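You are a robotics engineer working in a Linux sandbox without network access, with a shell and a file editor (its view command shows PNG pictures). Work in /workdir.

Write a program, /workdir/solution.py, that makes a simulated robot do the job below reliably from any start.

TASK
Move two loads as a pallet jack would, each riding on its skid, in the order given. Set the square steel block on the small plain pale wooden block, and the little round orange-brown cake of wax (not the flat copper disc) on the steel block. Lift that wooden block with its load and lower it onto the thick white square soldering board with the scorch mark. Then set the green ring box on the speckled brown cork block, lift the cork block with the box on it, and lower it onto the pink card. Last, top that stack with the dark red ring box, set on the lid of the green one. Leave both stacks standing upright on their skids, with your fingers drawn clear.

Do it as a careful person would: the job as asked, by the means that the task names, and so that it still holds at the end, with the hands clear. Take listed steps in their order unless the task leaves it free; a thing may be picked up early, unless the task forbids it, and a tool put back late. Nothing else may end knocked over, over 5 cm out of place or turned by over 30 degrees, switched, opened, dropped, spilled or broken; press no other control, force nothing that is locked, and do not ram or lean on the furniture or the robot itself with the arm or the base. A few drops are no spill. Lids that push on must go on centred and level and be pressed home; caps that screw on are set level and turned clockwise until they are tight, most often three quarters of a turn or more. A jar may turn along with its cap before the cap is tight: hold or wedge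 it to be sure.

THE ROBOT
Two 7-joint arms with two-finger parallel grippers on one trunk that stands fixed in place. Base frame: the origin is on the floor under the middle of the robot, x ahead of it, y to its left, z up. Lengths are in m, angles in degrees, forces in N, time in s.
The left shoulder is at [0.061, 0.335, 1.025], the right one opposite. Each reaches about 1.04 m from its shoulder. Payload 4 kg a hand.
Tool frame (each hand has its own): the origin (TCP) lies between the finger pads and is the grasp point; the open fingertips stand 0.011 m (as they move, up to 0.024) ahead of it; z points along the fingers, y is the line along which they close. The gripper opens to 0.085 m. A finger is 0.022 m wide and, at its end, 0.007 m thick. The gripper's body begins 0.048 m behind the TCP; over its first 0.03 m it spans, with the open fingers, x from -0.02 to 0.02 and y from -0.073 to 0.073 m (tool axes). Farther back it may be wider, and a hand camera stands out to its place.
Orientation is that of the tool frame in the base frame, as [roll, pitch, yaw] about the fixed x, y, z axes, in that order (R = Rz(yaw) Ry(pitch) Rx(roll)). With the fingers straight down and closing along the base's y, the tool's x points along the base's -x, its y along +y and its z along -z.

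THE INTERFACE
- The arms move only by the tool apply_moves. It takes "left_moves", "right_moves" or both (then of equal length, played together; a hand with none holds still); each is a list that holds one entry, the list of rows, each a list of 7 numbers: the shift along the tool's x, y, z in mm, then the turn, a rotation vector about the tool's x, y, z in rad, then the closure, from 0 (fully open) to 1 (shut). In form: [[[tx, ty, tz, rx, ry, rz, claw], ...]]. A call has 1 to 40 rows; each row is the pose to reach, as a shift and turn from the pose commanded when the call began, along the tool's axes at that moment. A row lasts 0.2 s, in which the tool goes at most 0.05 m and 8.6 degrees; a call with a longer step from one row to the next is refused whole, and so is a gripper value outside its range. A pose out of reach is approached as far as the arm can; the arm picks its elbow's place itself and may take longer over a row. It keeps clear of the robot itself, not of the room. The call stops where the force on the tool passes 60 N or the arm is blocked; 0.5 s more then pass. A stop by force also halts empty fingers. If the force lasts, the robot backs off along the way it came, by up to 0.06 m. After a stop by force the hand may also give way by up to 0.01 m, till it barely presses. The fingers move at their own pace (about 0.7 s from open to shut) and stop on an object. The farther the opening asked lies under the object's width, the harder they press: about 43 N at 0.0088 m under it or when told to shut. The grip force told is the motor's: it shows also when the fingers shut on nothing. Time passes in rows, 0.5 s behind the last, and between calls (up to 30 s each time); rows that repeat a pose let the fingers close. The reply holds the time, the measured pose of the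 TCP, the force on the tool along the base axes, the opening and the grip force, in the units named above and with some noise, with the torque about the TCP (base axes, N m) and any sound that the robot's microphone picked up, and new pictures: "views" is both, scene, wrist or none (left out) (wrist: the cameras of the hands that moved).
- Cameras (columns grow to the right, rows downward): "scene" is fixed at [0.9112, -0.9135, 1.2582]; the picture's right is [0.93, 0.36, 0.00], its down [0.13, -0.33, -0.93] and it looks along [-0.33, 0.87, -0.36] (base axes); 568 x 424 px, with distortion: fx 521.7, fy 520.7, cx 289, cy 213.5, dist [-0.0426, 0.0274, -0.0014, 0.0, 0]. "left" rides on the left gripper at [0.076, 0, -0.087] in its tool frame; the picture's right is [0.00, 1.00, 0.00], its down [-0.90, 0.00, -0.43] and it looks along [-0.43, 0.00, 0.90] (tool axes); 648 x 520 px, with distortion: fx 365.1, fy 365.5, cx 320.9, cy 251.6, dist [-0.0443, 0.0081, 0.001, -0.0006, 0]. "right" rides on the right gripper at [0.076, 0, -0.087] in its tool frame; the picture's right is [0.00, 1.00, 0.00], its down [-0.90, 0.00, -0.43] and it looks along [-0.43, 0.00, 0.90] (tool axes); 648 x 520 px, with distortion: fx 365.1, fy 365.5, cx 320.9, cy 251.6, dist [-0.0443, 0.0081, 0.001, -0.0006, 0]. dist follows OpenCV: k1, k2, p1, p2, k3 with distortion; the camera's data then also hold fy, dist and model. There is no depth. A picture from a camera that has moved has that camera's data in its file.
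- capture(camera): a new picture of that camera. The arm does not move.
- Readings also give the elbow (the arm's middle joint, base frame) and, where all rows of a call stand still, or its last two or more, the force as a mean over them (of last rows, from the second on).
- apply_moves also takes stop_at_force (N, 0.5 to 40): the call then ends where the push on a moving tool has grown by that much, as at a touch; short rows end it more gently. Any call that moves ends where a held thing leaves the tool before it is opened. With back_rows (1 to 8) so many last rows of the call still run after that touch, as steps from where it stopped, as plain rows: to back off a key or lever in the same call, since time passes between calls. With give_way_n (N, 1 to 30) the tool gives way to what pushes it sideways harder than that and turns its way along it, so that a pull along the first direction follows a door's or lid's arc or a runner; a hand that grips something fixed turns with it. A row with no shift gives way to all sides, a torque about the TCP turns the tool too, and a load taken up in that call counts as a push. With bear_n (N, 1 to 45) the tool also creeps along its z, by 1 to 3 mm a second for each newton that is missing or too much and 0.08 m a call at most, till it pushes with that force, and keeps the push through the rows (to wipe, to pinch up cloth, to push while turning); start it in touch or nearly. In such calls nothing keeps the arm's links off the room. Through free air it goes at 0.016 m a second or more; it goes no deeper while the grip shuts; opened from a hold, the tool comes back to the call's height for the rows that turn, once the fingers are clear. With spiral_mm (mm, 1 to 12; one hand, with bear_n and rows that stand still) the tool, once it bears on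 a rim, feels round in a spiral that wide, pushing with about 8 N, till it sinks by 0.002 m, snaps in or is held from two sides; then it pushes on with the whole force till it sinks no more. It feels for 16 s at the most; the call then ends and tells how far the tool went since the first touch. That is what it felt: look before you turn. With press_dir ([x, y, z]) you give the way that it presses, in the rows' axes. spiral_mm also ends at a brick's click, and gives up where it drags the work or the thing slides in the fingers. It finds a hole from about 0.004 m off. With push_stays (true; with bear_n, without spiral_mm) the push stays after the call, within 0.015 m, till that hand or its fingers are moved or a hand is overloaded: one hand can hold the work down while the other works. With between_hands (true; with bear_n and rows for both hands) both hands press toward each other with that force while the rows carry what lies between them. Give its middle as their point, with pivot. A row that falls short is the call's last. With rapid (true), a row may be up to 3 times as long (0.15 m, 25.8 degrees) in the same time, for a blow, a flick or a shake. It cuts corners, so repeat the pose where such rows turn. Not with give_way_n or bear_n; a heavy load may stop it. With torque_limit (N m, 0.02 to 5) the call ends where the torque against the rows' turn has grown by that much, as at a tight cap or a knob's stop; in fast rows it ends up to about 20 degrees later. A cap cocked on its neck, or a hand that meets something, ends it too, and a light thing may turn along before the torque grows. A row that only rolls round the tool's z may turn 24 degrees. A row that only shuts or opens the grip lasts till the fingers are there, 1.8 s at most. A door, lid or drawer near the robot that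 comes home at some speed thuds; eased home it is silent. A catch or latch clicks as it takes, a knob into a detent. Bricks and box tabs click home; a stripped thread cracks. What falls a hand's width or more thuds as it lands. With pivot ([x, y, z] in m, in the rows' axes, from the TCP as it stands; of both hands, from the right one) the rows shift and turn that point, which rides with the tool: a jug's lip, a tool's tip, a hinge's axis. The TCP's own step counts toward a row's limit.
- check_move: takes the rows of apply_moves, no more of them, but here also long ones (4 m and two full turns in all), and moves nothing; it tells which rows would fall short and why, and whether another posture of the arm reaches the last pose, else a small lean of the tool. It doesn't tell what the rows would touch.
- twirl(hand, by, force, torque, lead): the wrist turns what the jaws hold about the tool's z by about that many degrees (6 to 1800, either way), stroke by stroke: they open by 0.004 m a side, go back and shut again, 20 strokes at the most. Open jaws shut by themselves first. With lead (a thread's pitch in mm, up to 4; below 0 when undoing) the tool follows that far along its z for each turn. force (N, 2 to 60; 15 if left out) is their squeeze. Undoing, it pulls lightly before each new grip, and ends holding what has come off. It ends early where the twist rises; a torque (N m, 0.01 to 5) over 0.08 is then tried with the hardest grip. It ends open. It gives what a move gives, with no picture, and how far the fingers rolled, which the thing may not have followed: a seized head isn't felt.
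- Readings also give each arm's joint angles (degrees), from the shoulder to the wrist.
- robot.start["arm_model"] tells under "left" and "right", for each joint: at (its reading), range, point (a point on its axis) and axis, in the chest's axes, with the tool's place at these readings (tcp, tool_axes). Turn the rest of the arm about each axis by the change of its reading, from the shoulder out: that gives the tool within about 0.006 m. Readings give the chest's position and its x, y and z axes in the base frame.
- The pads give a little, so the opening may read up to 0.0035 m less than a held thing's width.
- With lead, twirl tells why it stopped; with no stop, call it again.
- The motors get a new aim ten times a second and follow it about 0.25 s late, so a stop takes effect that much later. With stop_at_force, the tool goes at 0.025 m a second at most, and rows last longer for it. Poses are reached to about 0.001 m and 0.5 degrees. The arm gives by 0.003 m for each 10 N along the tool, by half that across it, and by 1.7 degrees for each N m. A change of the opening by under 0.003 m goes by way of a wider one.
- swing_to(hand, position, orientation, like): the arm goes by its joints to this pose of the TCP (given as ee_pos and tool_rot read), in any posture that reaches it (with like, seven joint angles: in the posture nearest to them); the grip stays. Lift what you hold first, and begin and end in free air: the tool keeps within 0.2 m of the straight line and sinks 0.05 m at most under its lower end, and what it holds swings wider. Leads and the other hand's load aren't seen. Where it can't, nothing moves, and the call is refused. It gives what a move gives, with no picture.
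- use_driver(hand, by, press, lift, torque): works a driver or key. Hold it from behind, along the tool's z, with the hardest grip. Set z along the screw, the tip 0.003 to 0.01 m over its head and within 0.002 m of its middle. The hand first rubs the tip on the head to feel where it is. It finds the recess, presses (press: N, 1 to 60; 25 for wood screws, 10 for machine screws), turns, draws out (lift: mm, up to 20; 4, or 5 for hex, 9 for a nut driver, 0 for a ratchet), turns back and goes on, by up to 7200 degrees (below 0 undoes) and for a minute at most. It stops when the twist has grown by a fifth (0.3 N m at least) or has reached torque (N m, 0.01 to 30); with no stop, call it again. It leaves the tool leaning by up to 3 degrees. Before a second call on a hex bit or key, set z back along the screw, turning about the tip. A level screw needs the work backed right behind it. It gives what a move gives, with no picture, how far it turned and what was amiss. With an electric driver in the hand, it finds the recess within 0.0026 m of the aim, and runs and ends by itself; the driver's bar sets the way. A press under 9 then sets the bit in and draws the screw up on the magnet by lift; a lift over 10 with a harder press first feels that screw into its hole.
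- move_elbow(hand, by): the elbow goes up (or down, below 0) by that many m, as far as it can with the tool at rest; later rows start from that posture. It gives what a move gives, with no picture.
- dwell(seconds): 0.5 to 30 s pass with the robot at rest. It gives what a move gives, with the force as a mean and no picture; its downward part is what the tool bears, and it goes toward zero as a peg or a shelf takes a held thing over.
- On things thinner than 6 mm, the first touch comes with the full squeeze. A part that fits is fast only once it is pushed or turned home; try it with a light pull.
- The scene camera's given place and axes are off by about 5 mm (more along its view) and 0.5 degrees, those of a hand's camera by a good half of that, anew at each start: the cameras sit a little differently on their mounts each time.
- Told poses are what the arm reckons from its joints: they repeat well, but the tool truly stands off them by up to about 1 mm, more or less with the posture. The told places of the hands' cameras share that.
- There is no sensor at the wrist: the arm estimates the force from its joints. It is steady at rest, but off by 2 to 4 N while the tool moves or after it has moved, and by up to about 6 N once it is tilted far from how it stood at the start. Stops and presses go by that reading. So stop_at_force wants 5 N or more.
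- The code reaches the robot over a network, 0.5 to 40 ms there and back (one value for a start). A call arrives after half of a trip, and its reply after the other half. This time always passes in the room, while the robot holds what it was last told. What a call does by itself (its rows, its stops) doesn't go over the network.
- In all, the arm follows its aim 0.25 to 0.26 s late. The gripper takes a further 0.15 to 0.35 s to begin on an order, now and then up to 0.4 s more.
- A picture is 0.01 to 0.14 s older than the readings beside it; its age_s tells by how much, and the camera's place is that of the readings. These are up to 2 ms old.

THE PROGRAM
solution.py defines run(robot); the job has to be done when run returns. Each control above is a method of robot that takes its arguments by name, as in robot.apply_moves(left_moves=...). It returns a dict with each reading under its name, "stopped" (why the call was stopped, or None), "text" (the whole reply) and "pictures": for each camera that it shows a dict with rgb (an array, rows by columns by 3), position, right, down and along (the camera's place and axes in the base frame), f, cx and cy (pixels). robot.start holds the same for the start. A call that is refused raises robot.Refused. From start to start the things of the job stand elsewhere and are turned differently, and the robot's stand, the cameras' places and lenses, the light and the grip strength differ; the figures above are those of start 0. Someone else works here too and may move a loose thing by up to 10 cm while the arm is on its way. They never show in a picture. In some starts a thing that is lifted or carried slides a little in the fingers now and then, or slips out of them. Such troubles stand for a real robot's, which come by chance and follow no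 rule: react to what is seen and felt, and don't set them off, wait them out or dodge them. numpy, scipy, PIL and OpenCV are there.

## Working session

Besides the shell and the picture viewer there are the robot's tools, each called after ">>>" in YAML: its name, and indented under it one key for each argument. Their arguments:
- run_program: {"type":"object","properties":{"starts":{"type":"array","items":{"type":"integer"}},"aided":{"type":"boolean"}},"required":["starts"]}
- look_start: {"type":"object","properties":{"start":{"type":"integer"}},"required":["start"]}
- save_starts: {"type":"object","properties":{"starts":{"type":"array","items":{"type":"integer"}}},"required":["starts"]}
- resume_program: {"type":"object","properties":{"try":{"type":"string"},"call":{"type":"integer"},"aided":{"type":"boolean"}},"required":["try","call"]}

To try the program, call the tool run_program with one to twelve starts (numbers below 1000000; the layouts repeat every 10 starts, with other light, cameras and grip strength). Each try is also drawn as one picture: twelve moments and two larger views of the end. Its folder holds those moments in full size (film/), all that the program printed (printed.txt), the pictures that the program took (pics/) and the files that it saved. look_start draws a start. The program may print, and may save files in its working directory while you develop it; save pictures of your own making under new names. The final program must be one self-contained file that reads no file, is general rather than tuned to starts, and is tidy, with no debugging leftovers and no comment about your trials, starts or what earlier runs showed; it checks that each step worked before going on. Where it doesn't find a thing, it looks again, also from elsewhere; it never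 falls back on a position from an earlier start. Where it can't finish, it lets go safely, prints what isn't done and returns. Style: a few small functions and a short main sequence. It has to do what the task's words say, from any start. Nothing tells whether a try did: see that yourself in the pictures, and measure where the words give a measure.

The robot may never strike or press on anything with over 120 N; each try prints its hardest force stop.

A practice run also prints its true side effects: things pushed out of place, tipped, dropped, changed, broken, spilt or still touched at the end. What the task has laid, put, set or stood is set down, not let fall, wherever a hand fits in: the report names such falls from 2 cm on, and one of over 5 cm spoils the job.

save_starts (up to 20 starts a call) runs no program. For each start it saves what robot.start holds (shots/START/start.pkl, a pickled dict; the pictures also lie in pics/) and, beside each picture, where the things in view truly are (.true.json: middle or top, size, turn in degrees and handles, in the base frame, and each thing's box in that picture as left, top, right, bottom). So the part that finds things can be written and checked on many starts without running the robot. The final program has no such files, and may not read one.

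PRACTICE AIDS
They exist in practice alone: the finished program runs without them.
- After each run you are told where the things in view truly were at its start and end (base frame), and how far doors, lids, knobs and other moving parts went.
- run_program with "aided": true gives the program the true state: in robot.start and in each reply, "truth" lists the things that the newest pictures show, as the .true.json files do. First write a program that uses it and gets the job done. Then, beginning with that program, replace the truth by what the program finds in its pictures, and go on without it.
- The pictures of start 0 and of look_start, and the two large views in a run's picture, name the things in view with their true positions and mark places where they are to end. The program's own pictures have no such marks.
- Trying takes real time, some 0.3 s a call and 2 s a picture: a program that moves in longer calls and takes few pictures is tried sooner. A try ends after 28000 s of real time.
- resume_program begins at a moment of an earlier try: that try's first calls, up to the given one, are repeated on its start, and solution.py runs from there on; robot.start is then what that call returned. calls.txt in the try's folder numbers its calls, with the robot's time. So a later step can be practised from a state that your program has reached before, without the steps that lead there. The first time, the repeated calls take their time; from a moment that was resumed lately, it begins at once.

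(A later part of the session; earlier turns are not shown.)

>>> run_program:
  starts: [3]

```text
start 3: the program ran to its end; ended at 22 s after 18 calls; force stops 0; side effects: none; picture: runs/003_start3/film.png
truly, at the start (base frame, m): steel bench block middle [0.574, 0.343, 0.862], turned -47.0 degrees; wooden block middle [0.679, 0.151, 0.861], turned -83.0 degrees; beeswax cake middle [0.707, 0.368, 0.86], turned 177.0 degrees; steel bench block top [0.574, 0.343, 0.872], turned -55.0 degrees; soldering board top [0.801, -0.065, 0.868], turned -90.0 degrees; ring box middle [0.622, -0.185, 0.865], turned -111.0 degrees; sanding block middle [0.577, 0.021, 0.868], turned 77.0 degrees; index card middle [0.71, -0.29, 0.854], turned 0.0 degrees; ring box middle [0.615, -0.339, 0.865], turned -12.0 degrees; green ring box lid middle [0.622, -0.185, 0.885], turned to -0.0 degrees (shut 0.0, open 95.0); red ring box lid middle [0.615, -0.339, 0.885], turned to -0.0 degrees (shut 0.0, open 95.0); copper blank middle [0.62, -0.41, 0.854], turned -90.0 degrees; slate tile middle [0.792, -0.078, 0.855], turned -96.0 degrees; soldering board middle [0.801, -0.065, 0.862], turned -94.0 degrees; quench bowl middle [0.81, -0.44, 0.878], turned -90.0 degrees
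truly, at the end (base frame, m): steel bench block middle [0.574, 0.343, 0.862], turned -47.0 degrees; wooden block middle [0.679, 0.151, 0.861], turned -83.0 degrees; beeswax cake middle [0.707, 0.368, 0.86], turned 177.0 degrees; steel bench block top [0.574, 0.343, 0.872], turned -55.0 degrees; soldering board top [0.801, -0.065, 0.868], turned -90.0 degrees; ring box middle [0.622, -0.185, 0.865], turned -111.0 degrees; sanding block middle [0.577, 0.021, 0.868], turned 77.0 degrees; index card middle [0.71, -0.29, 0.854], turned 0.0 degrees; ring box middle [0.615, -0.339, 0.865], turned -12.0 degrees; green ring box lid middle [0.622, -0.185, 0.885], turned to -0.0 degrees (shut 0.0, open 95.0); red ring box lid middle [0.615, -0.339, 0.885], turned to -0.0 degrees (shut 0.0, open 95.0); copper blank middle [0.62, -0.41, 0.854], turned -90.0 degrees; small cup middle [0.786, 0.132, 0.866], turned -90.0 degrees; polishing point middle [0.809, 0.1, 0.86], turned -82.0 degrees; findings box catch middle [0.92, 0.303, 0.883], turned to -0.0 degrees (shut 0.0, open 80.0); slate tile middle [0.792, -0.078, 0.855], turned -96.0 degrees
truly, parts that move: green ring box lid turns from 0 (shut) to 95 (open) degrees: -0 at the start, -0 to -0 on the way, -0 at the end; red ring box lid turns from 0 (shut) to 95 (open) degrees: -0 at the start, -0 to -0 on the way, -0 at the end; findings box catch turns from 0 (shut) to 80 (open) degrees: -0 at the start, -0 to -0 on the way, -0 at the end
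8.5 [0.5497, 0.2498, 1.0504] [-179.7, 0.0, -0.2] [8.5, 26.2, -1.4, 71.7, 0.9, 82.3, -9.7] None
refused it found no way there; nothing moved
refused it found no way there; nothing moved
taken
taken
clock: 12.5
left_ee_pos: [0.5499, 0.2505, 1.0498]
left_tool_rot: [-179.9, 0.1, -90.0]
left_contact_force: [1.2, 0.6, -0.2]
left_torque: [0.16, 0.33, 0.23]
left_gripper_width: 0.0626
left_grasp_force: 0.1
left_joint angles: [-24.4, 42.8, -72.8, 70.5, 40.8, 93.2, 50.1]
left_elbow: [0.3121, 0.4549, 1.338]
right_ee_pos: [0.4823, -0.2517, 1.0759]
right_tool_rot: [180.0, 0.2, 180.0]
right_contact_force: [0.5, 0.0, 0.5]
right_torque: [-0.01, 0.17, 0.01]
right_gripper_width: 0.0853
right_grasp_force: 0.1
right_joint angles: [-30.2, 29.3, -67.5, 80.3, 27.1, 87.7, 144.5]
right_elbow: [0.229, -0.4391, 1.395]
left joints allow a turn about the tool's z of: [140.0, -250.0]
chest position: [-0.0, 0.0001, 1.0248]
chest axes: [[1.0, 0.0, 0.0], [0.0, 1.0, 0.0], [0.0, 0.0, 1.0]]
0.1 0.0765 0.0 15.1
0.2 0.0683 0.1 16.2
0.3 0.0592 0.0 17.3
0.5 0.0425 0.1 18.4
0.6 0.0343 0.1 19.6
0.8 0.0173 0.1 20.7
1.0 0.0 17.4 22.0
```

```bash
cd /workdir; cat > solution.py <<'E'
import numpy as np, pickle, time
from scipy.spatial.transform import Rotation as Rot
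def pose(heading, tilt):
    return Rot.from_euler('xyz',[180,-tilt,heading],degrees=True)
def run(robot):
    st={'r':robot.start}
    log=[]
    def go(h,p,R, claw=0, views='none'):
        r=st['r']; p0,R0=np.array(r[h+'_ee_pos']), Rot.from_euler('xyz',r[h+'_tool_rot'],degrees=True)
        dp=R0.inv().apply(np.array(p)-p0); dr=(R0.inv()*R).as_rotvec()
        n=max(1,int(np.ceil(np.linalg.norm(dp)/0.04)),int(np.ceil(np.linalg.norm(dr)/0.14)))
        r=robot.apply_moves(views=views,**{h+'_moves':[[[*(dp*1000*k/n),*(dr*k/n),claw] for k in list(range(1,n+1))+[n,n]]]}); st['r']=r
        print('go',n,r['clock'],r['stopped'],r[h+'_ee_pos'],r[h+'_tool_rot'],r[h+'_joint angles'])
        if views!='none': log.append(dict(r))
    c=robot.start['pictures']['scene']; print(c['position'],c['along'])
    p=c['position']+0.45*c['along']; p[2]=1.04
    a=np.degrees(np.arctan2(c['along'][1],c['along'][0]))
    print(p,a)
    go('left',(0.55,0.3,1.1),pose(-90,0))
    go('left',p,pose(a+90,0),0,'both')
    go('left',p,pose(a+90,0),0.27,'scene')
    go('left',p,pose(a+180,0),0.27,'scene')
    go('left',p,pose(a+180,0),0,'scene')
    go('left',p,pose(a+180,0),0.55,'both')
    pickle.dump(log,open('log.pkl','wb'))
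E
```

```text
(no output)
```

>>> run_program:
  starts: [13]
  aided: true

```text
start 13: the program ran to its end; ended at 13 s after 6 calls; force stops 0; side effects: none; picture: runs/004_start13/film.png
truly, at the start (base frame, m): steel bench block middle [0.574, 0.343, 0.862], turned -47.0 degrees; wooden block middle [0.679, 0.151, 0.861], turned -83.0 degrees; beeswax cake middle [0.707, 0.368, 0.86], turned 177.0 degrees; steel bench block top [0.574, 0.343, 0.872], turned -55.0 degrees; soldering board top [0.801, -0.065, 0.868], turned -90.0 degrees; ring box middle [0.622, -0.185, 0.865], turned -111.0 degrees; sanding block middle [0.577, 0.021, 0.868], turned 77.0 degrees; index card middle [0.71, -0.29, 0.854], turned 0.0 degrees; ring box middle [0.615, -0.339, 0.865], turned -12.0 degrees; green ring box lid middle [0.622, -0.185, 0.885], turned to -0.0 degrees (shut 0.0, open 95.0); red ring box lid middle [0.615, -0.339, 0.885], turned to -0.0 degrees (shut 0.0, open 95.0)
truly, at the end (base frame, m): steel bench block middle [0.574, 0.343, 0.862], turned -47.0 degrees; wooden block middle [0.679, 0.151, 0.861], turned -83.0 degrees; beeswax cake middle [0.707, 0.368, 0.86], turned 177.0 degrees; steel bench block top [0.574, 0.343, 0.872], turned -55.0 degrees; soldering board top [0.801, -0.065, 0.868], turned -90.0 degrees; ring box middle [0.622, -0.185, 0.865], turned -111.0 degrees; sanding block middle [0.577, 0.021, 0.868], turned 77.0 degrees; index card middle [0.71, -0.29, 0.854], turned 0.0 degrees; ring box middle [0.615, -0.339, 0.865], turned -12.0 degrees; green ring box lid middle [0.622, -0.185, 0.885], turned to -0.0 degrees (shut 0.0, open 95.0); findings box catch middle [0.92, 0.303, 0.883], turned to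 -0.0 degrees (shut 0.0, open 80.0); red ring box lid middle [0.615, -0.339, 0.885], turned to -0.0 degrees (shut 0.0, open 95.0); jump ring middle [0.956, 0.333, 0.87], turned -50.0 degrees; wooden board middle [0.956, 0.298, 0.859], turned -90.0 degrees; findings box lid middle [0.98, 0.303, 0.893], turned to -0.0 degrees (shut 0.0, open 100.0); findings box middle [0.983, 0.303, 0.88], turned -90.0 degrees
truly, parts that move: green ring box lid turns from 0 (shut) to 95 (open) degrees: -0 at the start, -0 to -0 on the way, -0 at the end; red ring box lid turns from 0 (shut) to 95 (open) degrees: -0 at the start, -0 to -0 on the way, -0 at the end; findings box catch turns from 0 (shut) to 80 (open) degrees: -0 at the start, -0 to -0 on the way, -0 at the end; findings box lid turns from 0 (shut) to 100 (open) degrees: -0 at the start, -0 to -0 on the way, -0 at the end
[0.8547 0.8316 1.2379] [-0.3823 -0.8539 -0.3532]
[0.682665 0.447345 1.04    ] -114.11856382656691
go 12 3.3 None [0.5501, 0.3001, 1.0995] [179.9, -0.1, -90.1] [2.1, 25.0, -2.0, 64.5, 0.7, 90.6, 86.2]
go 9 6.0 None [0.6823, 0.4477, 1.0412] [179.9, 0.1, -24.2] [-8.1, 50.6, 11.7, 28.8, -9.1, 101.2, 37.9]
go 1 7.2 None [0.6825, 0.4479, 1.04] [179.9, 0.1, -24.2] [-8.0, 50.5, 11.6, 29.1, -9.1, 101.0, 37.9]
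go 12 10.5 None [0.6831, 0.4468, 1.0391] [179.7, -0.5, 66.1] [-4.4, 50.0, 24.1, 31.5, -18.3, 99.9, -49.2]
go 1 11.6 None [0.6825, 0.4469, 1.0402] [-179.8, 0.2, 66.1] [-5.1, 51.0, 23.8, 29.0, -18.8, 102.1, -49.4]
go 1 12.8 None [0.6828, 0.448, 1.0404] [180.0, 0.0, 65.6] [-5.1, 50.8, 23.8, 29.6, -18.6, 101.5, -48.8]
```

```bash
cd /workdir; cat > dev/grip.py <<'E'
import pickle,numpy as np,cv2
from scipy.spatial.transform import Rotation as Rot
log=pickle.load(open('/workdir/runs/004_start13/log.pkl','rb'))
def project(c,P):
    d=P-c['position']; x=d@c['right'];y=d@c['down'];z=d@c['along']
    x=x/z;y=y/z;r=x*x+y*y;k1,k2,p1,p2,_=c['dist']
    g=1+k1*r+k2*r*r
    return np.stack([c['f']*(x*g+2*p1*x*y+p2*(r+2*x*x))+c['cx'],c['fy']*(y*g+p1*(r+2*y*y)+2*p2*x*y)+c['cy']],-1)
out=[]
for i,r in enumerate([log[0],log[2],log[3],log[4]]):
    c=r['pictures']['scene'];p=np.array(r['left_ee_pos']);R=Rot.from_euler('xyz',r['left_tool_rot'],degrees=True)
    a,b=np.meshgrid(np.arange(-120,120,.5),np.arange(-220,40,.5))
    P=np.zeros(a.shape+(3,));P[...,0 if i==0 else 1]=a/1000;P[...,2]=b/1000
    uv=project(c,R.apply(P.reshape(-1,3)).reshape(P.shape)+p).astype(np.float32)
    im=cv2.remap(c['rgb'],uv[...,0],uv[...,1],cv2.INTER_CUBIC)
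    im=(255*(im/255.)**0.6).astype(np.uint8)
    for k in range(-120,121,20):
        for j in range(-220,41,20): cv2.circle(im,((k+120)*2,(j+220)*2),1,(255,0,0) if k and j else (0,0,255),-1)
    out.append(im)
cv2.imwrite('dev/a.png',np.hstack(out)[:,:,::-1])
E
python3 dev/grip.py
```

```text
(no output)
```

View /workdir/dev/a.png

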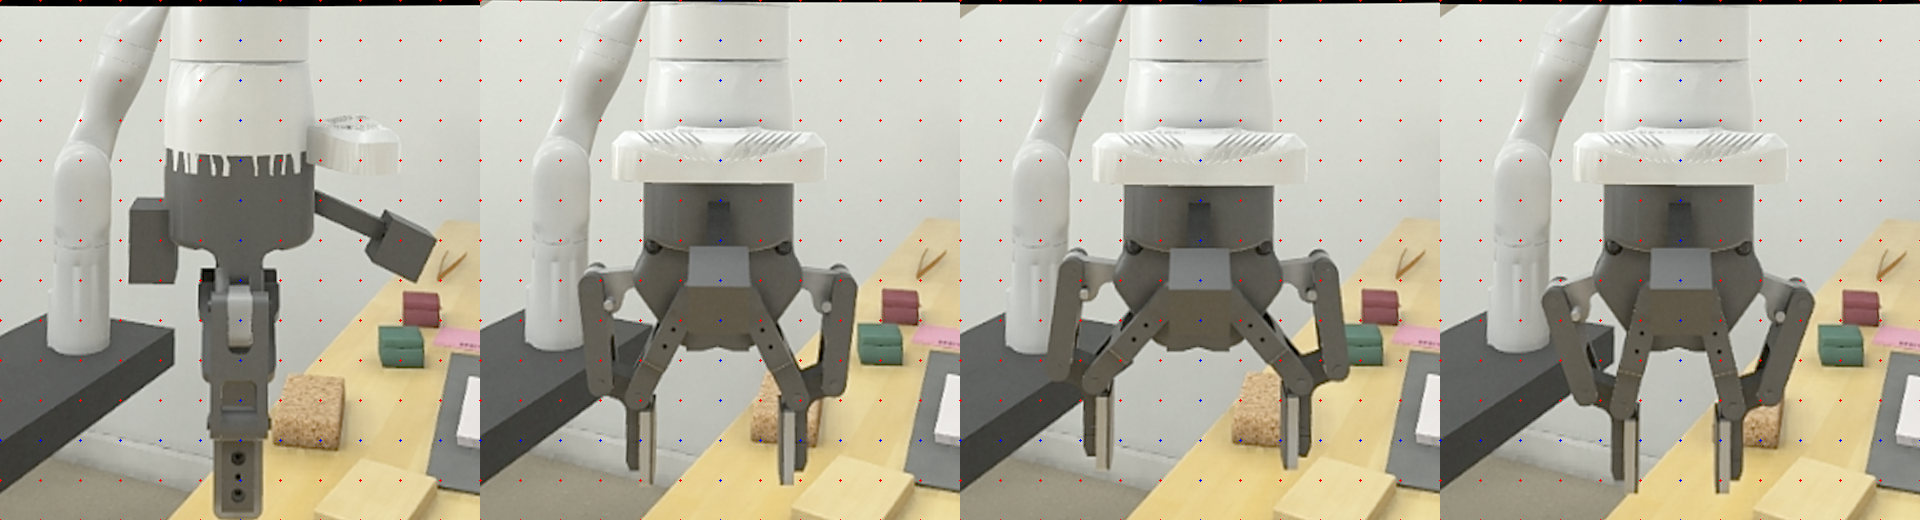

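```bash
cd /workdir; cat > solution.py <<'E'
import pickle
from dataclasses import dataclass
import cv2
import numpy as np
from scipy.spatial.transform import Rotation

BENCH = 0.853
OPEN = 0.0853
SHOULDER = {"left": np.array([0.061, 0.335, 1.025]), "right": np.array([0.061, -0.335, 1.025])}
SIDE = {"left": 1, "right": -1}
SIZE = {"board": (0.17, 0.15, 0.011), "card": (0.127, 0.076, 0.001), "wood": (0.1, 0.07, 0.016),
        "cork": (0.11, 0.062, 0.03), "steel": (0.064, 0.064, 0.019), "wax": (0.02, 0.02, 0.014),
        "green": (0.05, 0.05, 0.038), "red": (0.05, 0.05, 0.038)}
GRIP = {"steel": (0.005, 0.012), "wax": (0.004, 0.002), "wood": (0.003, 0.012), "green": (0.008, 0.006),
        "cork": (0.015, 0.012), "red": (0.008, 0.006)}
STEPS = [("steel", "wood"), ("wax", "steel"), ("wood", "board"), ("green", "cork"), ("cork", "card"), ("red", "green")]
LOG = []
TRUE = {}

def note_truth(r):
    out = {}
    T = r.get('truth') or []
    names = {'steel bench block': 'steel', 'wooden block': 'wood', 'beeswax cake': 'wax', 'sanding block': 'cork', 'index card': 'card'}
    for t in T:
        n = names.get(t['name'])
        if t['name'] == 'soldering board':
            if 'top' in t: out.setdefault('board', np.array([*t['top'][:2], 0.857, -94, 0]))
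            else: out['board'] = np.array([*t['centre'][:2], 0.857, t['yaw'] + 90, 0])
            if 'top' in t and out['board'][3] == -94: out['board'][3] = -4
            continue
        if t['name'] == 'ring box':
            lids = [(np.linalg.norm(np.subtract(l['centre'], t['centre']) - [0, 0, .02]), l['name'].split()[0]) for l in T if 'ring box lid' in l['name']]
            if lids and min(lids)[0] < 0.03: n = min(lids)[1]
        if n and 'centre' in t:
            out[n] = np.array([*t['centre'][:2], t['centre'][2] - t['size'][2] / 2, t['yaw'], t['tilt']])
    TRUE.update(out)
    return out

def wrap(a, period=360):
    return (a + period / 2) % period - period / 2

def turn(heading, tilt=0):
    return Rotation.from_euler("xyz", [180, -tilt, heading], degrees=True)

def spin(yaw):
    return Rotation.from_euler("z", yaw, degrees=True)

def tip(width):
    return np.sqrt(0.0575 ** 2 - (width / 2 - 0.0057) ** 2) - 0.033

class Trouble(Exception):
    pass

class Arm:
    def __init__(self, robot, side):
        self.robot, self.side, self.claw = robot, side, 0.0
        self.read(robot.start)
        j7 = robot.start[side + "_joint angles"][6]
        self.heading = -SIDE[side] * np.sign(j7) * abs(self.heading)

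    def read(self, r):
        self.reply = r
        self.pos = np.array(r[self.side + "_ee_pos"])
        rpy = r[self.side + "_tool_rot"]
        self.rot = Rotation.from_euler("xyz", rpy, degrees=True)
        old = getattr(self, 'heading', 0)
        self.heading, self.tilt = old + wrap(rpy[2] - old), -rpy[1]
        self.width = r[self.side + "_gripper_width"]

    def row(self, pos, heading, tilt):
        inv = self.rot.inv()
        return [*(1000 * inv.apply(pos - self.pos)), *(inv * turn(heading, tilt)).as_rotvec(), self.claw]

    def go(self, pos, heading, tilt, step=0.045, tag=None, **options):
        a, b = np.r_[self.pos, self.heading, self.tilt], np.r_[pos, heading, tilt]
        need = max(np.linalg.norm((b - a)[:3]) / step, np.linalg.norm((b - a)[3:]) / min(8, 200 * step + 1))
        n = int(np.ceil(need * np.pi / 2)) + 1
        if n > 39:
            m = (a + b) / 2
            self.go(m[:3], *m[3:], step, **options)
            return self.go(pos, heading, tilt, step, tag, **options)
        path = a + np.outer(0.5 - 0.5 * np.cos(np.pi * np.r_[1:n + 1, n] / n), b - a)
        r = self.robot.apply_moves(**{self.side + "_moves": [[self.row(p[:3], *p[3:]) for p in path]]}, views='wrist' if tag else 'none', **options)
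        self.heading = heading
        self.read(r)
        s = self.side
        print(' ', r['clock'], s, tag, 'err', np.round(1000 * (self.pos - pos), 1), round(self.heading - heading, 1), round(self.tilt - tilt, 1), 'F', r[s + '_contact_force'], 'w', self.width, r[s + '_grasp_force'], r['stopped'] or '', [l for l in r['text'].split('\n') if 'sound' in l or 'short' in l or 'heard' in l])
        if tag:
            old = {k: v.copy() for k, v in TRUE.items()}
            t = note_truth(r)
            for k in t:
                if k in old and np.linalg.norm(old[k][:3] - t[k][:3]) > 0.0025: print('      moved', k, old[k], t[k])
            pic = dict(r['pictures'][s]); pic['rgb'] = cv2.imencode('.png', pic['rgb'])[1]
            LOG.append(dict(tag=tag, side=s, pic=pic, truth=t, all=dict(TRUE), raw=r.get('truth'), pos=self.pos, rpy=r[s + '_tool_rot'], width=self.width))
        return r['stopped']

    def grip(self, width):
        self.claw = float(np.clip(1 - width / OPEN, 0, 1))
        r = self.robot.apply_moves(**{self.side + "_moves": [[[0] * 6 + [self.claw]]]})
        self.read(r)
        print('  grip', width, self.width, r[self.side + '_grasp_force'], r[self.side + '_contact_force'], r['stopped'])

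    def reaches(self, poses):
        rows, a = [], np.r_[self.pos, self.heading, self.tilt]
        for b in poses:
            rows += [self.row(p[:3], *p[3:]) for p in np.linspace(a, b, 4)[1:]]
            a = b
        text = self.robot.check_move(**{self.side + "_moves": [rows]})["text"]
        if "short" in text: print('   ', text)
        return "short" not in text

def hand_points(width):
    half, end = width / 2, tip(width)
    boxes = [((-0.011, 0.011), (half, half + 0.013), (end - 0.036, end)),
             ((-0.014, 0.014), (half, half + 0.03), (end - 0.05, end - 0.04)),
             ((-0.02, 0.02), (0.0, 0.073), (-0.085, -0.055)),
             ((-0.056, 0.098), (0.0, 0.016), (-0.12, -0.08))]
    pts = np.vstack([np.stack(np.meshgrid(*[np.linspace(a, b, 2 + int((b - a) / 0.012)) for a, b in box]), -1).reshape(-1, 3) for box in boxes])
    return np.vstack([pts, pts * [1, -1, 1]])

def crowding(points, things):
    cost = 0
    for n, p in things.items():
        q = spin(-p[3]).apply(points - p[:3] - [0, 0, SIZE[n][2] / 2])
        d = np.linalg.norm(np.maximum(np.abs(q) - np.array(SIZE[n]) / 2, 0), axis=1).min()
        cost += 6 * np.clip(1 - d / 0.015, 0, 1) ** 2 if n != 'card' else 0
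    return cost

def grip_pose(name, at, heading, tilt):
    end, t = tip(SIZE[name][1]), np.radians(tilt)
    back = spin(heading).apply([(end - 0.011) * np.sin(t), 0, 0])
    up = GRIP[name][0] + end * np.cos(t) + 0.011 * np.sin(t)
    return np.r_[at[:3] - back + [0, 0, up], heading, tilt]

def strain(side, pose):
    wrist = pose[:3] - 0.31 * turn(*pose[3:]).apply([0, 0, 1]) - SHOULDER[side]
    twist = abs(pose[3] - np.degrees(np.arctan2(wrist[1], wrist[0])))
    reach = np.linalg.norm(wrist + [0, 0, 0.06])
    if reach > 0.725 or twist > 150: return np.inf
    return (max(reach - 0.62, 0) / 0.1) ** 2 * 2 + (max(0.38 - reach, 0) / 0.1) ** 2 + (twist / 120) ** 2

def headings(name, yaw):
    period = {"wax": 15, "wood": 180, "cork": 180}.get(name, 90)
    return wrap(yaw + np.arange(0, 360, period))

def gap(name):
    return min(OPEN, SIZE[name][1] + 0.024)

def riders(name, W):
    out = []
    for n, p in W.items():
        if n != name and name in W and p[2] > W[name][2] + 0.005 and np.linalg.norm(p[:2] - W[name][:2]) < 0.03: out.append(n)
    return out

def options(side, name, at, tilt, others):
    out = []
    pts = hand_points(gap(name))
    for h in headings(name, at[3]):
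        g = grip_pose(name, at, h, tilt)
        c = strain(side, g)
        if np.isfinite(c):
            out.append((c + crowding(turn(h, tilt).apply(pts) + g[:3], others), g))
    return out

def seat(base, W):
    return W[base][:4] + [0, 0, SIZE[base][2], 0]

def plan(arms, name, base, W):
    others = {n: p for n, p in W.items() if n != name and n not in riders(name, W)}
    plans = []
    for side in arms:
        for tilt in range(0, 56, 5):
            for c1, a in options(side, name, W[name], tilt, others):
                for c2, b in options(side, name, seat(base, W), tilt, {n: p for n, p in others.items() if n != base}):
                    plans.append((c1 + c2 + (tilt / 35) ** 2 + (abs(a[3] - b[3]) / 150) ** 2, side, a, b))
    for c, side, a, b in sorted(plans, key=lambda p: p[0])[:12]:
        up = np.array([0, 0, 0.1, 0, 0])
        if arms[side].reaches([a + up, a, a + up / 2, b + up / 2, b, b + up]):
            print('plan', name, base, side, round(c, 2), a.round(3), b.round(3))
            return arms[side], a, b
    raise Trouble('no plan')

def park(arm):
    if arm.pos[2] < 1.0: arm.go([*arm.pos[:2], 1.02], arm.heading, arm.tilt)
    arm.go([0.47, SIDE[arm.side] * 0.45, 1.16], 0, 25)

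def survey(arms):
    for arm in arms.values():
        arm.claw = 0
        for x, y in [(0.49, 0.14), (0.66, 0.14), (0.66, 0.42), (0.49, 0.42)]:
            arm.go([x, SIDE[arm.side] * y, 1.14], 0, 25, tag='survey')

def transfer(arms, name, base):
    W = TRUE
    arm, a, b = plan(arms, name, base, W)
    for other in arms.values():
        if other is not arm and other.pos[2] < 1.12: park(other)
    h, t = a[3:]
    arm.claw = 0
    arm.go(a[:3] + [0, 0, 0.13], h, t, tag='high ' + name)
    g = grip_pose(name, W[name], h, t)
    if np.linalg.norm(g[:3] - a[:3]) > 0.01: raise Trouble('moved')
    arm.claw = 1 - gap(name) / OPEN
    load = max([SIZE[name][2]] + [W[n][2] + SIZE[n][2] - W[name][2] for n in riders(name, W)])
    arm.go(g[:3] + [0, 0, load + 0.01], h, t, tag='hover ' + name)
    g = grip_pose(name, W[name], h, t)
    if np.linalg.norm(g[:3] - a[:3]) > 0.01: raise Trouble('moved')
    arm.go(g[:3], h, t, 0.008, tag='around ' + name, stop_at_force=10)
    arm.grip(SIZE[name][1] - GRIP[name][1])
    if abs(arm.width - SIZE[name][1]) > 0.006: raise Trouble('grip')
    lift = max(0.05, b[2] - g[2] + 0.025)
    if arm.go(g[:3] + [0, 0, lift], h, t, 0.015, tag='lifted ' + name): raise Trouble('lost')
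    print('    inhand', np.round(1000 * (grip_pose(name, W[name], h, t)[:3] - arm.pos), 1), W[name][3:])
    if arm.go([*b[:2], g[2] + lift], *b[3:], 0.025, tag='over ' + base): raise Trouble('lost')
    for _ in range(3):
        off = grip_pose(name, W[name], *b[3:])[:3] - arm.pos
        print('    inhand', np.round(1000 * off, 1), W[name][3:])
        hh = b[3] + (wrap(W[base][3] - b[3], 90) if name != 'wax' else 0)
        b2 = grip_pose(name, seat(base, W), hh, t)
        far = np.linalg.norm(b2[:2] - b[:2]) > 0.01
        b = b2
        if not far: break
        if arm.go([*b[:2], g[2] + lift], *b[3:], 0.025, tag='over ' + base): raise Trouble('lost')
    if arm.go(b[:3] - off + [0, 0, 0.008], *b[3:], 0.015, tag='low ' + base): raise Trouble('lost')
    arm.go(b[:3] - off - [0, 0, 0.002], *b[3:], 0.0015, stop_at_force=7)
    arm.grip(gap(name))
    arm.go(arm.pos + [0, 0, load + 0.01], *b[3:], 0.02, tag='left ' + name)
    arm.claw = 0
    arm.go(b[:3] + [0, 0, 0.13], *b[3:], tag='check ' + name)
    print('    result', name, W[name], W[base])

def rests_on(name, base):
    d = TRUE[name][:3] - seat(base, TRUE)[:3]
    return np.linalg.norm(d[:2]) < 0.012 and abs(d[2]) < 0.005

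def run(robot):
    try:
        note_truth(robot.start)
        arms = {s: Arm(robot, s) for s in SIDE}
        for arm in arms.values(): park(arm)
        survey(arms)
        for _ in range(12):
            todo = [s for s in STEPS if not rests_on(*s)]
            if not todo: break
            try:
                transfer(arms, *todo[0])
            except Trouble as e:
                print('TROUBLE', e)
                for arm in arms.values():
                    if arm.pos[2] < 1.0:
                        arm.grip(OPEN)
                        arm.go([*arm.pos[:2], 1.05], arm.heading, arm.tilt, tag='after')
                        print({k: v.tolist() for k, v in TRUE.items()})
        for arm in arms.values(): park(arm)
        survey(arms)
    finally:
        pickle.dump(LOG, open('log.pkl', 'wb'))
E
```

```text
(no output)
```

>>> run_program:
  starts: [0]
  aided: true

```text
start 0: the program ran to its end; ended at 218 s after 94 calls; force stops 0; side effects: none; picture: runs/005_start0/film.png
truly, at the start (base frame, m): steel bench block middle [0.587, 0.345, 0.862], turned 95.0 degrees; wooden block middle [0.591, 0.185, 0.861], turned -126.0 degrees; beeswax cake middle [0.822, 0.195, 0.86], turned -64.0 degrees; steel bench block top [0.587, 0.345, 0.872], turned 87.0 degrees; soldering board top [0.801, -0.065, 0.868], turned -90.0 degrees; ring box middle [0.6, -0.149, 0.865], turned 140.0 degrees; sanding block middle [0.599, 0.03, 0.868], turned 23.0 degrees; index card middle [0.78, -0.305, 0.854], turned -2.0 degrees; ring box middle [0.615, -0.457, 0.865], turned 159.0 degrees; green ring box lid middle [0.6, -0.149, 0.885], turned to -0.0 degrees (shut 0.0, open 95.0); red ring box lid middle [0.615, -0.457, 0.885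], turned to -0.0 degrees (shut 0.0, open 95.0); copper blank middle [0.62, -0.41, 0.854], turned -90.0 degrees; small cup middle [0.786, 0.132, 0.866], turned -90.0 degrees
truly, at the end (base frame, m): steel bench block middle [0.8, -0.065, 0.893], turned -4.0 degrees; wooden block middle [0.8, -0.065, 0.876], turned 175.0 degrees; beeswax cake middle [0.801, -0.065, 0.91], turned -125.0 degrees; steel bench block top [0.8, -0.065, 0.903], turned -12.0 degrees; soldering board top [0.801, -0.065, 0.868], turned -90.0 degrees; ring box middle [0.781, -0.304, 0.897], turned 88.0 degrees; sanding block middle [0.78, -0.305, 0.87], turned -2.0 degrees; index card middle [0.78, -0.305, 0.854], turned -2.0 degrees; ring box middle [0.781, -0.305, 0.933], turned 178.0 degrees; green ring box lid middle [0.781, -0.304, 0.917], turned to -0.0 degrees (shut 0.0, open 95.0); copper blank middle [0.62, -0.41, 0.854], turned -90.0 degrees; red ring box lid middle [0.781, -0.305, 0.953], turned to -0.0 degrees (shut 0.0, open 95.0); copper tongs middle [0.591, -0.645, 0.858], turned -90.0 degrees; tongs leg middle [0.61, -0.639, 0.858], turned to -0.0 degrees (shut 0.0, open 10.0); quench bowl middle [0.81, -0.44, 0.878], turned -90.0 degrees
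truly, parts that move: green ring box lid turns from 0 (shut) to 95 (open) degrees: -0 at the start, -0 to -0 on the way, -0 at the end; red ring box lid turns from 0 (shut) to 95 (open) degrees: -0 at the start, -0 to -0 on the way, -0 at the end; tongs leg turns from 0 (shut) to 10 (open) degrees: -0 at the start, -0 to -0 on the way, -0 at the end; findings box catch turns from 0 (shut) to 80 (open) degrees: -0 at the start, -0 to -0 on the way, -0 at the end; findings box lid turns from 0 (shut) to 100 (open) degrees: -0 at the start, -0 to -0 on the way, -0 at the end; igniter button slides from 0 (shut) to 5 (open) mm: -0 at the start, -0 to -0 on the way, -0 at the end
0.853 -2.     0.   ]
plan red green right 0.67 [  0.611  -0.455   0.885 -21.     25.   ] [ 0.777 -0.304  0.955 -2.    25.   ]
  169.4 right high red err [ 0.2 -0.5 -0.4] 0.0 0.1 F [0.4, -0.1, -0.9] w 0.0852 0.1  []
  171.0 right hover red err [-0.4  1.1 -0.7] 0.2 0.1 F [0.6, -0.4, -0.3] w 0.0744 0.1  []
  174.2 right around red err [ 0.7 -1.   0.3] 0.2 0.1 F [-0.3, 0.5, 0.2] w 0.0744 0.1  []
  grip 0.044000000000000004 0.0499 21.2 [-0.5, 0.5, 0.3] None
  179.0 right lifted red err [-0.2 -0.1  0.2] 0.0 -0.1 F [-0.6, -1.1, -1.1] w 0.0499 20.8  []
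      moved red [  0.615  -0.457   0.853 159.      0.   ] [  0.614  -0.457   0.948 159.      1.   ]
    inhand [-0.8  0.1 -0.2] [159.   1.]
  182.9 right over green err [-0.4  0.6 -0.1] 0.0 -0.2 F [0.5, -0.9, -1.1] w 0.0499 21.0  []
      moved red [  0.614  -0.457   0.948 159.      1.   ] [  0.78   -0.304   0.947 178.      1.   ]
    inhand [-0.6 -0.6 -0.9] [178.   1.]
  184.3 right low green err [ 0.3 -0.1  0.1] 0.2 0.1 F [0.0, 0.5, 1.0] w 0.0499 21.2  []
      moved red [  0.78   -0.304   0.947 178.      1.   ] [  0.781  -0.305   0.931 178.      0.   ]
  187.5 right None err [ 0.3  0.  -0.1] 0.0 -0.1 F [0.0, 0.4, -0.6] w 0.0499 21.1  []
  grip 0.07400000000000001 0.0739 0.1 [-0.1, 0.5, -0.5] None
  190.3 right left red err [-0.2  0.5 -0.4] 0.0 0.2 F [-0.2, -0.7, 0.2] w 0.0739 0.0  []
      moved red [  0.781  -0.305   0.931 178.      0.   ] [  0.781  -0.305   0.921 178.      0.   ]
  191.9 right check red err [-0.7  0.2  0.3] 0.0 0.2 F [0.2, -1.0, -0.7] w 0.0847 0.0  []
    result red [  0.781  -0.305   0.921 178.      0.   ] [ 0.781 -0.304  0.885 88.     0.   ]
  193.1 left None err [ 0.4  0.2 -0.2] 0.1 -0.3 F [1.6, -1.1, 1.6] w 0.0852 0.0  []
  196.6 right None err [ 1.  -0.7  0.9] -0.3 -0.1 F [0.5, 0.2, -0.2] w 0.0847 0.1  []
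  199.7 left survey err [ 0.4 -0.5 -0.7] -0.1 0.0 F [2.1, 1.2, -0.1] w 0.0852 0.0  []
  201.9 left survey err [-0.1  0.   0.2] 0.1 0.1 F [1.4, -0.4, -0.1] w 0.0852 0.0  []
  204.8 left survey err [ 0.9  0.4 -0.9] 0.1 0.1 F [1.7, -1.8, 0.2] w 0.0852 0.1  []
  207.0 left survey err [-0.1  0.  -0.1] -0.3 -0.1 F [2.1, -1.2, 0.4] w 0.0852 0.1  []
  210.7 right survey err [-0.8  0.  -1.5] 0.3 -0.2 F [-0.4, -1.1, -0.4] w 0.0847 0.2  []
  212.9 right survey err [ 0.4 -0.6  0.2] 0.0 -0.1 F [-0.1, 0.0, -0.3] w 0.0847 0.0  []
  215.9 right survey err [-0.9  0.4  0.6] 0.2 0.1 F [-0.4, -0.1, -0.6] w 0.0847 0.1  []
  218.0 right survey err [ 0.1  1.4 -0.4] -0.4 0.0 F [0.9, -0.3, -1.6] w 0.0847 0.2  []
```

```bash
cd /workdir; grep -v "survey\|moved" runs/005_start0/printed.txt | cut -c1-150 | head -75
```

```text
  8.2 left None err [-0.3  0.3 -0.3] 0.0 0.2 F [1.4, -1.3, -0.1] w 0.0852 0.2  []
  16.3 right None err [0.3 0.3 0.6] 0.3 -0.1 F [0.8, 0.1, 0.9] w 0.0852 0.1  []
plan steel wood left 0.1 [0.587 0.345 0.876 5.    0.   ] [  0.591   0.185   0.892 -36.      0.   ]
  39.7 left high steel err [-0.9 -1.  -0.3] -0.2 -0.0 F [-1.1, 0.3, -0.1] w 0.0852 0.0  []
  41.5 left hover steel err [-0.5  0.4  0.1] -0.2 -0.0 F [1.3, -0.3, 1.3] w 0.0852 0.1  []
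  43.8 left around steel err [ 0.  -0.6  0.1] 0.3 -0.0 F [0.4, -0.7, 1.9] w 0.0852 0.0  []
  grip 0.052000000000000005 0.0641 42.4 [0.4, 0.9, 2.5] None
  47.3 left lifted steel err [ 0.5 -0.4 -0.4] -0.2 -0.1 F [1.2, -0.1, -7.8] w 0.0641 43.2  []
    inhand [0.5 0.4 0.4] [95.  0.]
  50.4 left over wood err [-0.1  0.4 -0.3] 0.1 -0.1 F [2.0, 0.9, -5.5] w 0.0641 42.8  []
    inhand [ 0.1 -0.4  0.3] [54.  0.]
  52.0 left low wood err [0.3 0.5 0.4] 0.1 0.1 F [1.4, -0.8, -3.9] w 0.0641 42.6  []
  55.1 left None err [ 0.  -0.1  2.2] 0.1 -0.0 F [-0.7, -0.5, 1.4] w 0.0641 42.8  []
  grip 0.0853 0.0852 0.0 [0.4, -0.6, 1.0] None
  58.2 left left steel err [ 0.2  0.  -1.8] 0.1 0.1 F [-0.1, 0.7, -0.1] w 0.0852 0.1  []
  60.0 left check steel err [-0.1  0.3 -0.2] -0.4 -0.0 F [0.6, -0.6, -0.5] w 0.0852 0.1  []
    result steel [ 0.591   0.186   0.8685 54.      0.    ] [   0.591    0.185    0.853 -126.       0.   ]
plan wax steel left 0.84 [ 0.815  0.195  0.884 -4.    30.   ] [ 0.584  0.187  0.918 -6.    30.   ]
  63.1 left high wax err [ 0.3 -0.1 -0.7] 0.1 -0.1 F [0.3, 0.0, -0.1] w 0.0852 0.0  []
  64.9 left hover wax err [-0.   0.4  0.1] 0.0 -0.2 F [1.4, -1.8, 1.0] w 0.0439 0.0  []
  67.0 left around wax err [ 0.5 -0.2  0.1] -0.1 0.2 F [1.9, 0.6, 1.3] w 0.0439 0.0  []
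  grip 0.018000000000000002 0.0197 5.5 [1.3, 0.3, -0.1] None
  70.7 left lifted wax err [ 0.1 -0.2  0.1] -0.1 -0.3 F [2.0, -0.2, -1.0] w 0.0197 5.2  []
    inhand [-0.1  0.2  0.4] [-64.   1.]
  74.6 left over steel err [ 0.5  0.1 -0.5] 0.2 -0.1 F [3.0, -0.6, -0.3] w 0.0197 6.0  []
    inhand [-0.5 -0.1 -0. ] [-66.   0.]
  76.0 left low steel err [-1.  -0.3 -0.9] 0.1 0.3 F [1.5, -0.8, 1.0] w 0.0197 5.6  []
  78.9 left None err [0.4 0.3 1.8] -0.4 0.4 F [0.8, -0.4, 3.8] w 0.0197 5.5  []
  grip 0.044 0.0439 0.0 [1.2, -0.2, 1.1] None
  81.4 left left wax err [ 0.  -0.4  0.3] 0.0 -0.2 F [2.2, -0.9, 0.0] w 0.0439 0.1  []
  83.2 left check wax err [-0.5 -0.4 -0.1] -0.2 0.3 F [2.5, -0.5, -1.8] w 0.0852 0.0  []
    result wax [  0.592   0.186   0.888 -66.      0.   ] [ 0.591   0.185   0.8685 54.      0.    ]
    right hand would fall short: row 4, 5, 6, 7, 8, 9 (row 4: the arm would meet the other arm; short by 0.01 m and 0.0 degrees; another posture of th
plan wood board right 1.56 [ 0.589  0.182  0.876 54.    40.   ] [ 0.797 -0.065  0.891 -4.    40.   ]
  86.4 left None err [-0.8  0.  -0.2] 0.0 0.2 F [2.3, -1.1, -0.3] w 0.0852 0.0  []
  91.8 right high wood err [-2.2  1.   1. ] 0.4 -0.1 F [-0.7, -2.1, 0.7] w 0.0852 0.1  []
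  93.3 right hover wood err [-0.4  0.2 -0.7] -0.2 -0.1 F [-0.4, -1.2, 0.0] w 0.0852 0.0  []
  97.0 right around wood err [ 0.5 -0.1  0. ] 0.2 -0.1 F [0.4, -2.2, -0.9] w 0.0852 0.2  []
  grip 0.05800000000000001 0.0701 42.8 [-1.3, -1.7, 0.5] None
  100.3 right lifted wood err [ 0.2 -1.1 -0.9] -0.3 0.2 F [-0.9, -1.7, -7.4] w 0.0701 42.6  []
    inhand [ 0.8 -0.9 -1.1] [-127.    0.]
  105.5 right over board err [0.2 0.6 0.3] 0.0 0.2 F [0.1, -0.7, -7.2] w 0.0701 42.9  []
    inhand [ 0.8 -0.6 -0.3] [175.   0.]
  107.0 right low board err [-0.1 -0.6  0.5] 0.0 -0.1 F [-0.1, -0.8, -7.0] w 0.0701 42.9  []
  110.4 right None err [0.6 0.1 2.1] 0.3 -0.1 F [2.0, -1.6, -1.9] w 0.0701 42.8  []
  grip 0.0853 0.0847 0.1 [0.4, -1.8, -0.1] None
  114.1 right left wood err [-0.1  0.1 -2.2] -0.2 0.0 F [0.7, -0.9, -0.3] w 0.0847 0.0  []
  115.7 right check wood err [-0.2  0.3  0. ] -0.2 0.0 F [0.1, -0.6, -0.6] w 0.0847 0.1  []
    result wood [ 8.00e-01 -6.50e-02  8.68e-01  1.75e+02  0.00e+00] [ 0.801 -0.065  0.857 -4.     0.   ]
plan green cork right 0.32 [ 0.598 -0.151  0.884 50.    15.   ] [ 0.597  0.029  0.914 23.    15.   ]
  119.2 right high green err [ 0.6 -0.8 -0.8] 0.1 0.0 F [-0.6, -0.6, -1.5] w 0.0847 0.0  []
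  120.7 right hover green err [-0.7 -0.4  0.5] 0.1 0.0 F [-0.3, -0.9, -0.5] w 0.0739 0.1  []
  123.9 right around green err [ 0.8  0.5 -0.4] 0.1 0.0 F [-0.3, -0.1, -0.2] w 0.0739 0.1  []
  grip 0.044000000000000004 0.0497 21.4 [-0.3, -0.2, -0.3] None
  127.4 right lifted green err [-0.4  0.  -0.4] 0.1 -0.1 F [-0.4, -0.1, -1.4] w 0.0497 21.4  []
    inhand [ 0.4 -1.   0.4] [140.   1.]
  130.8 right over cork err [ 0.7  0.4 -0.2] 0.0 0.0 F [-0.5, -0.5, -0.6] w 0.0497 21.1  []
    inhand [ 0.3 -1.4  0.2] [113.   1.]
  132.2 right low cork err [-0.4 -0.3 -0.3] 0.0 0.0 F [-0.5, 0.2, -0.5] w 0.0497 21.2  []
  135.3 right None err [0.4 0.7 1.9] 0.0 0.0 F [0.1, -0.8, 3.3] w 0.0497 21.8  []
  grip 0.07400000000000001 0.0739 0.1 [0.6, -0.2, -0.2] None
  138.4 right left green err [-0.8  0.6 -0. ] 0.0 0.0 F [-0.6, -0.6, 0.5] w 0.0739 0.0  []
  139.9 right check green err [ 0.1 -0.2  0.2] 0.0 0.0 F [0.2, -0.5, -0.2] w 0.0847 0.0  []
    result green [6.00e-01 3.10e-02 8.83e-01 1.13e+02 0.00e+00] [ 0.599  0.03   0.853 23.     0.   ]
plan cork card right 0.53 [ 0.597  0.029  0.889 23.    20.   ] [ 0.777 -0.305  0.89  -2.    20.   ]
  141.2 right high cork err [0.2 0.2 0.7] 0.0 0.2 F [-0.6, -2.0, -0.8] w 0.0847 0.0  []
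  142.5 right hover cork err [-0.3 -0.7 -1.3] 0.0 -0.1 F [-0.4, -0.7, 0.3] w 0.0847 0.3  []
  147.2 right around cork err [0.1 0.6 0.5] 0.0 -0.1 F [-0.6, -0.8, 0.7] w 0.0847 0.1  []
  grip 0.05 0.0619 42.8 [-0.5, -0.8, 1.0] None
  150.7 right lifted cork err [ 0.4 -0.5  0. ] 0.0 -0.1 F [0.4, -0.5, -1.3] w 0.0619 43.1  []
    inhand [-0.4 -0.5 -1. ] [23.  0.]
  156.4 right over card err [-1.3 -0.4  0.1] -0.4 0.1 F [0.4, 0.2, -0.3] w 0.0619 42.9  []
    inhand [-0.7 -1.6 -1.1] [-3.  0.]
  158.4 right low card err [-0.5 -0.3 -0.2] 0.2 0.2 F [-1.0, -0.3, -0.2] w 0.0619 42.5  []
  161.5 right None err [ 0.  -0.3  3. ] 0.1 0.0 F [-0.6, -0.8, 3.8] w 0.0619 43.3  []
```

View /workdir/runs/005_start0/film.png

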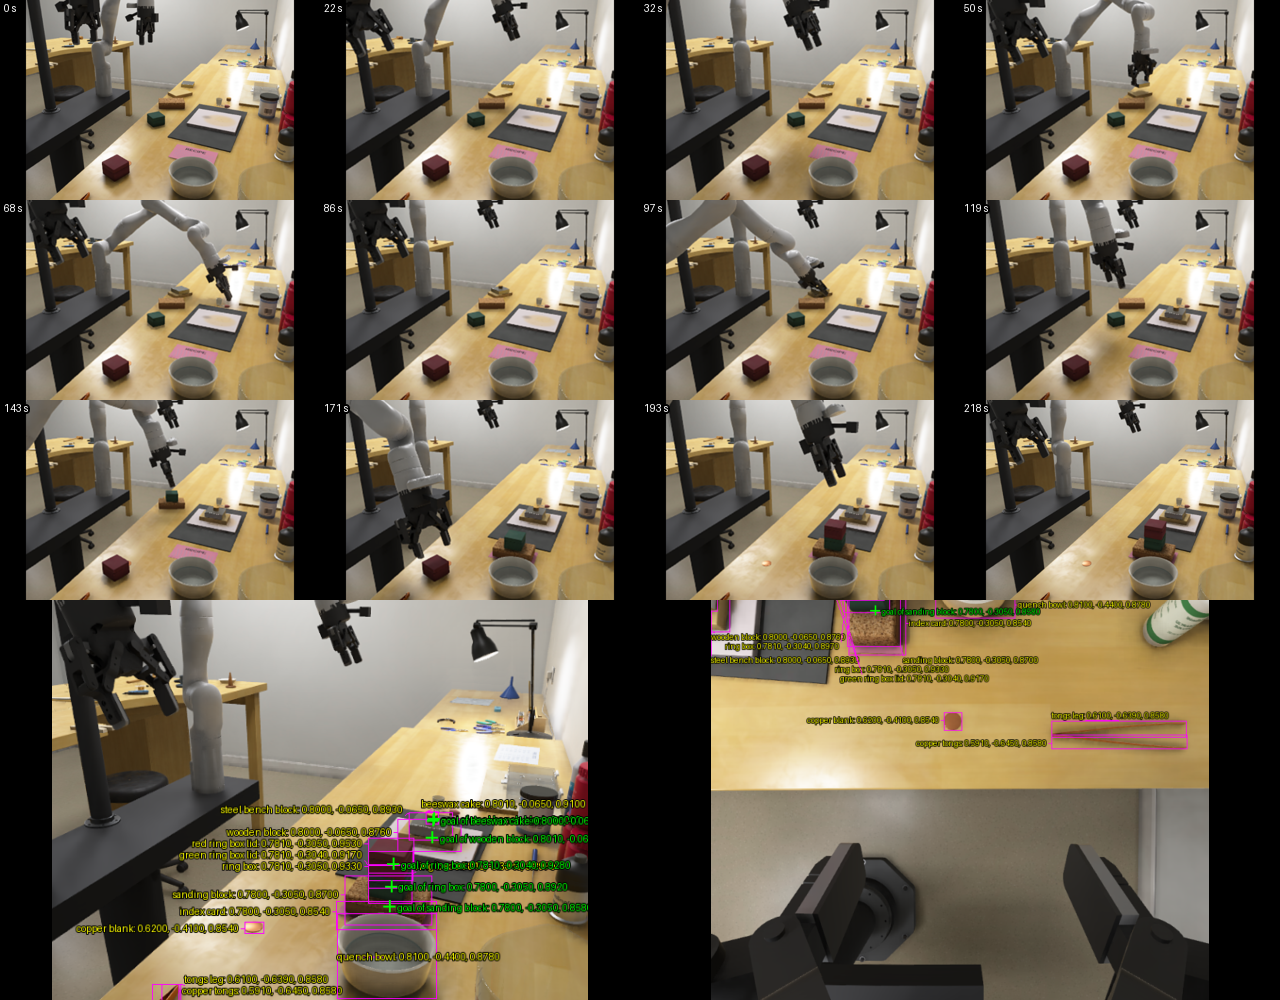

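```bash
cd /workdir; python3 - <<'E'
s=open('solution.py').read()
s=s.replace('0.05, 0.05, 0.038','0.05, 0.05, 0.036').replace('(0.127, 0.076, 0.001)','(0.127, 0.076, 0.002)')
s=s.replace("LOG = []\n","LOG = []\n_out = open('debug.txt', 'w')\n_print = print\ndef print(*a):\n    _print(*a, file=_out, flush=True)\n    if a[0] == 'TROUBLE': _print(*a)\n")
s=s.replace("""    arm, a, b = plan(arms, name, base, W)
    for other in arms.values():
        if other is not arm and other.pos[2] < 1.12: park(other)
""","""    for other in arms.values():
        if other.pos[2] < 1.12: park(other)
    arm, a, b = plan(arms, name, base, W)
""")
s=s.replace("""        for arm in arms.values(): park(arm)
        survey(arms)
    finally""","""        for arm in arms.values(): park(arm)
    finally""")
open('solution.py','w').write(s)
E
```

```text
(no output)
```

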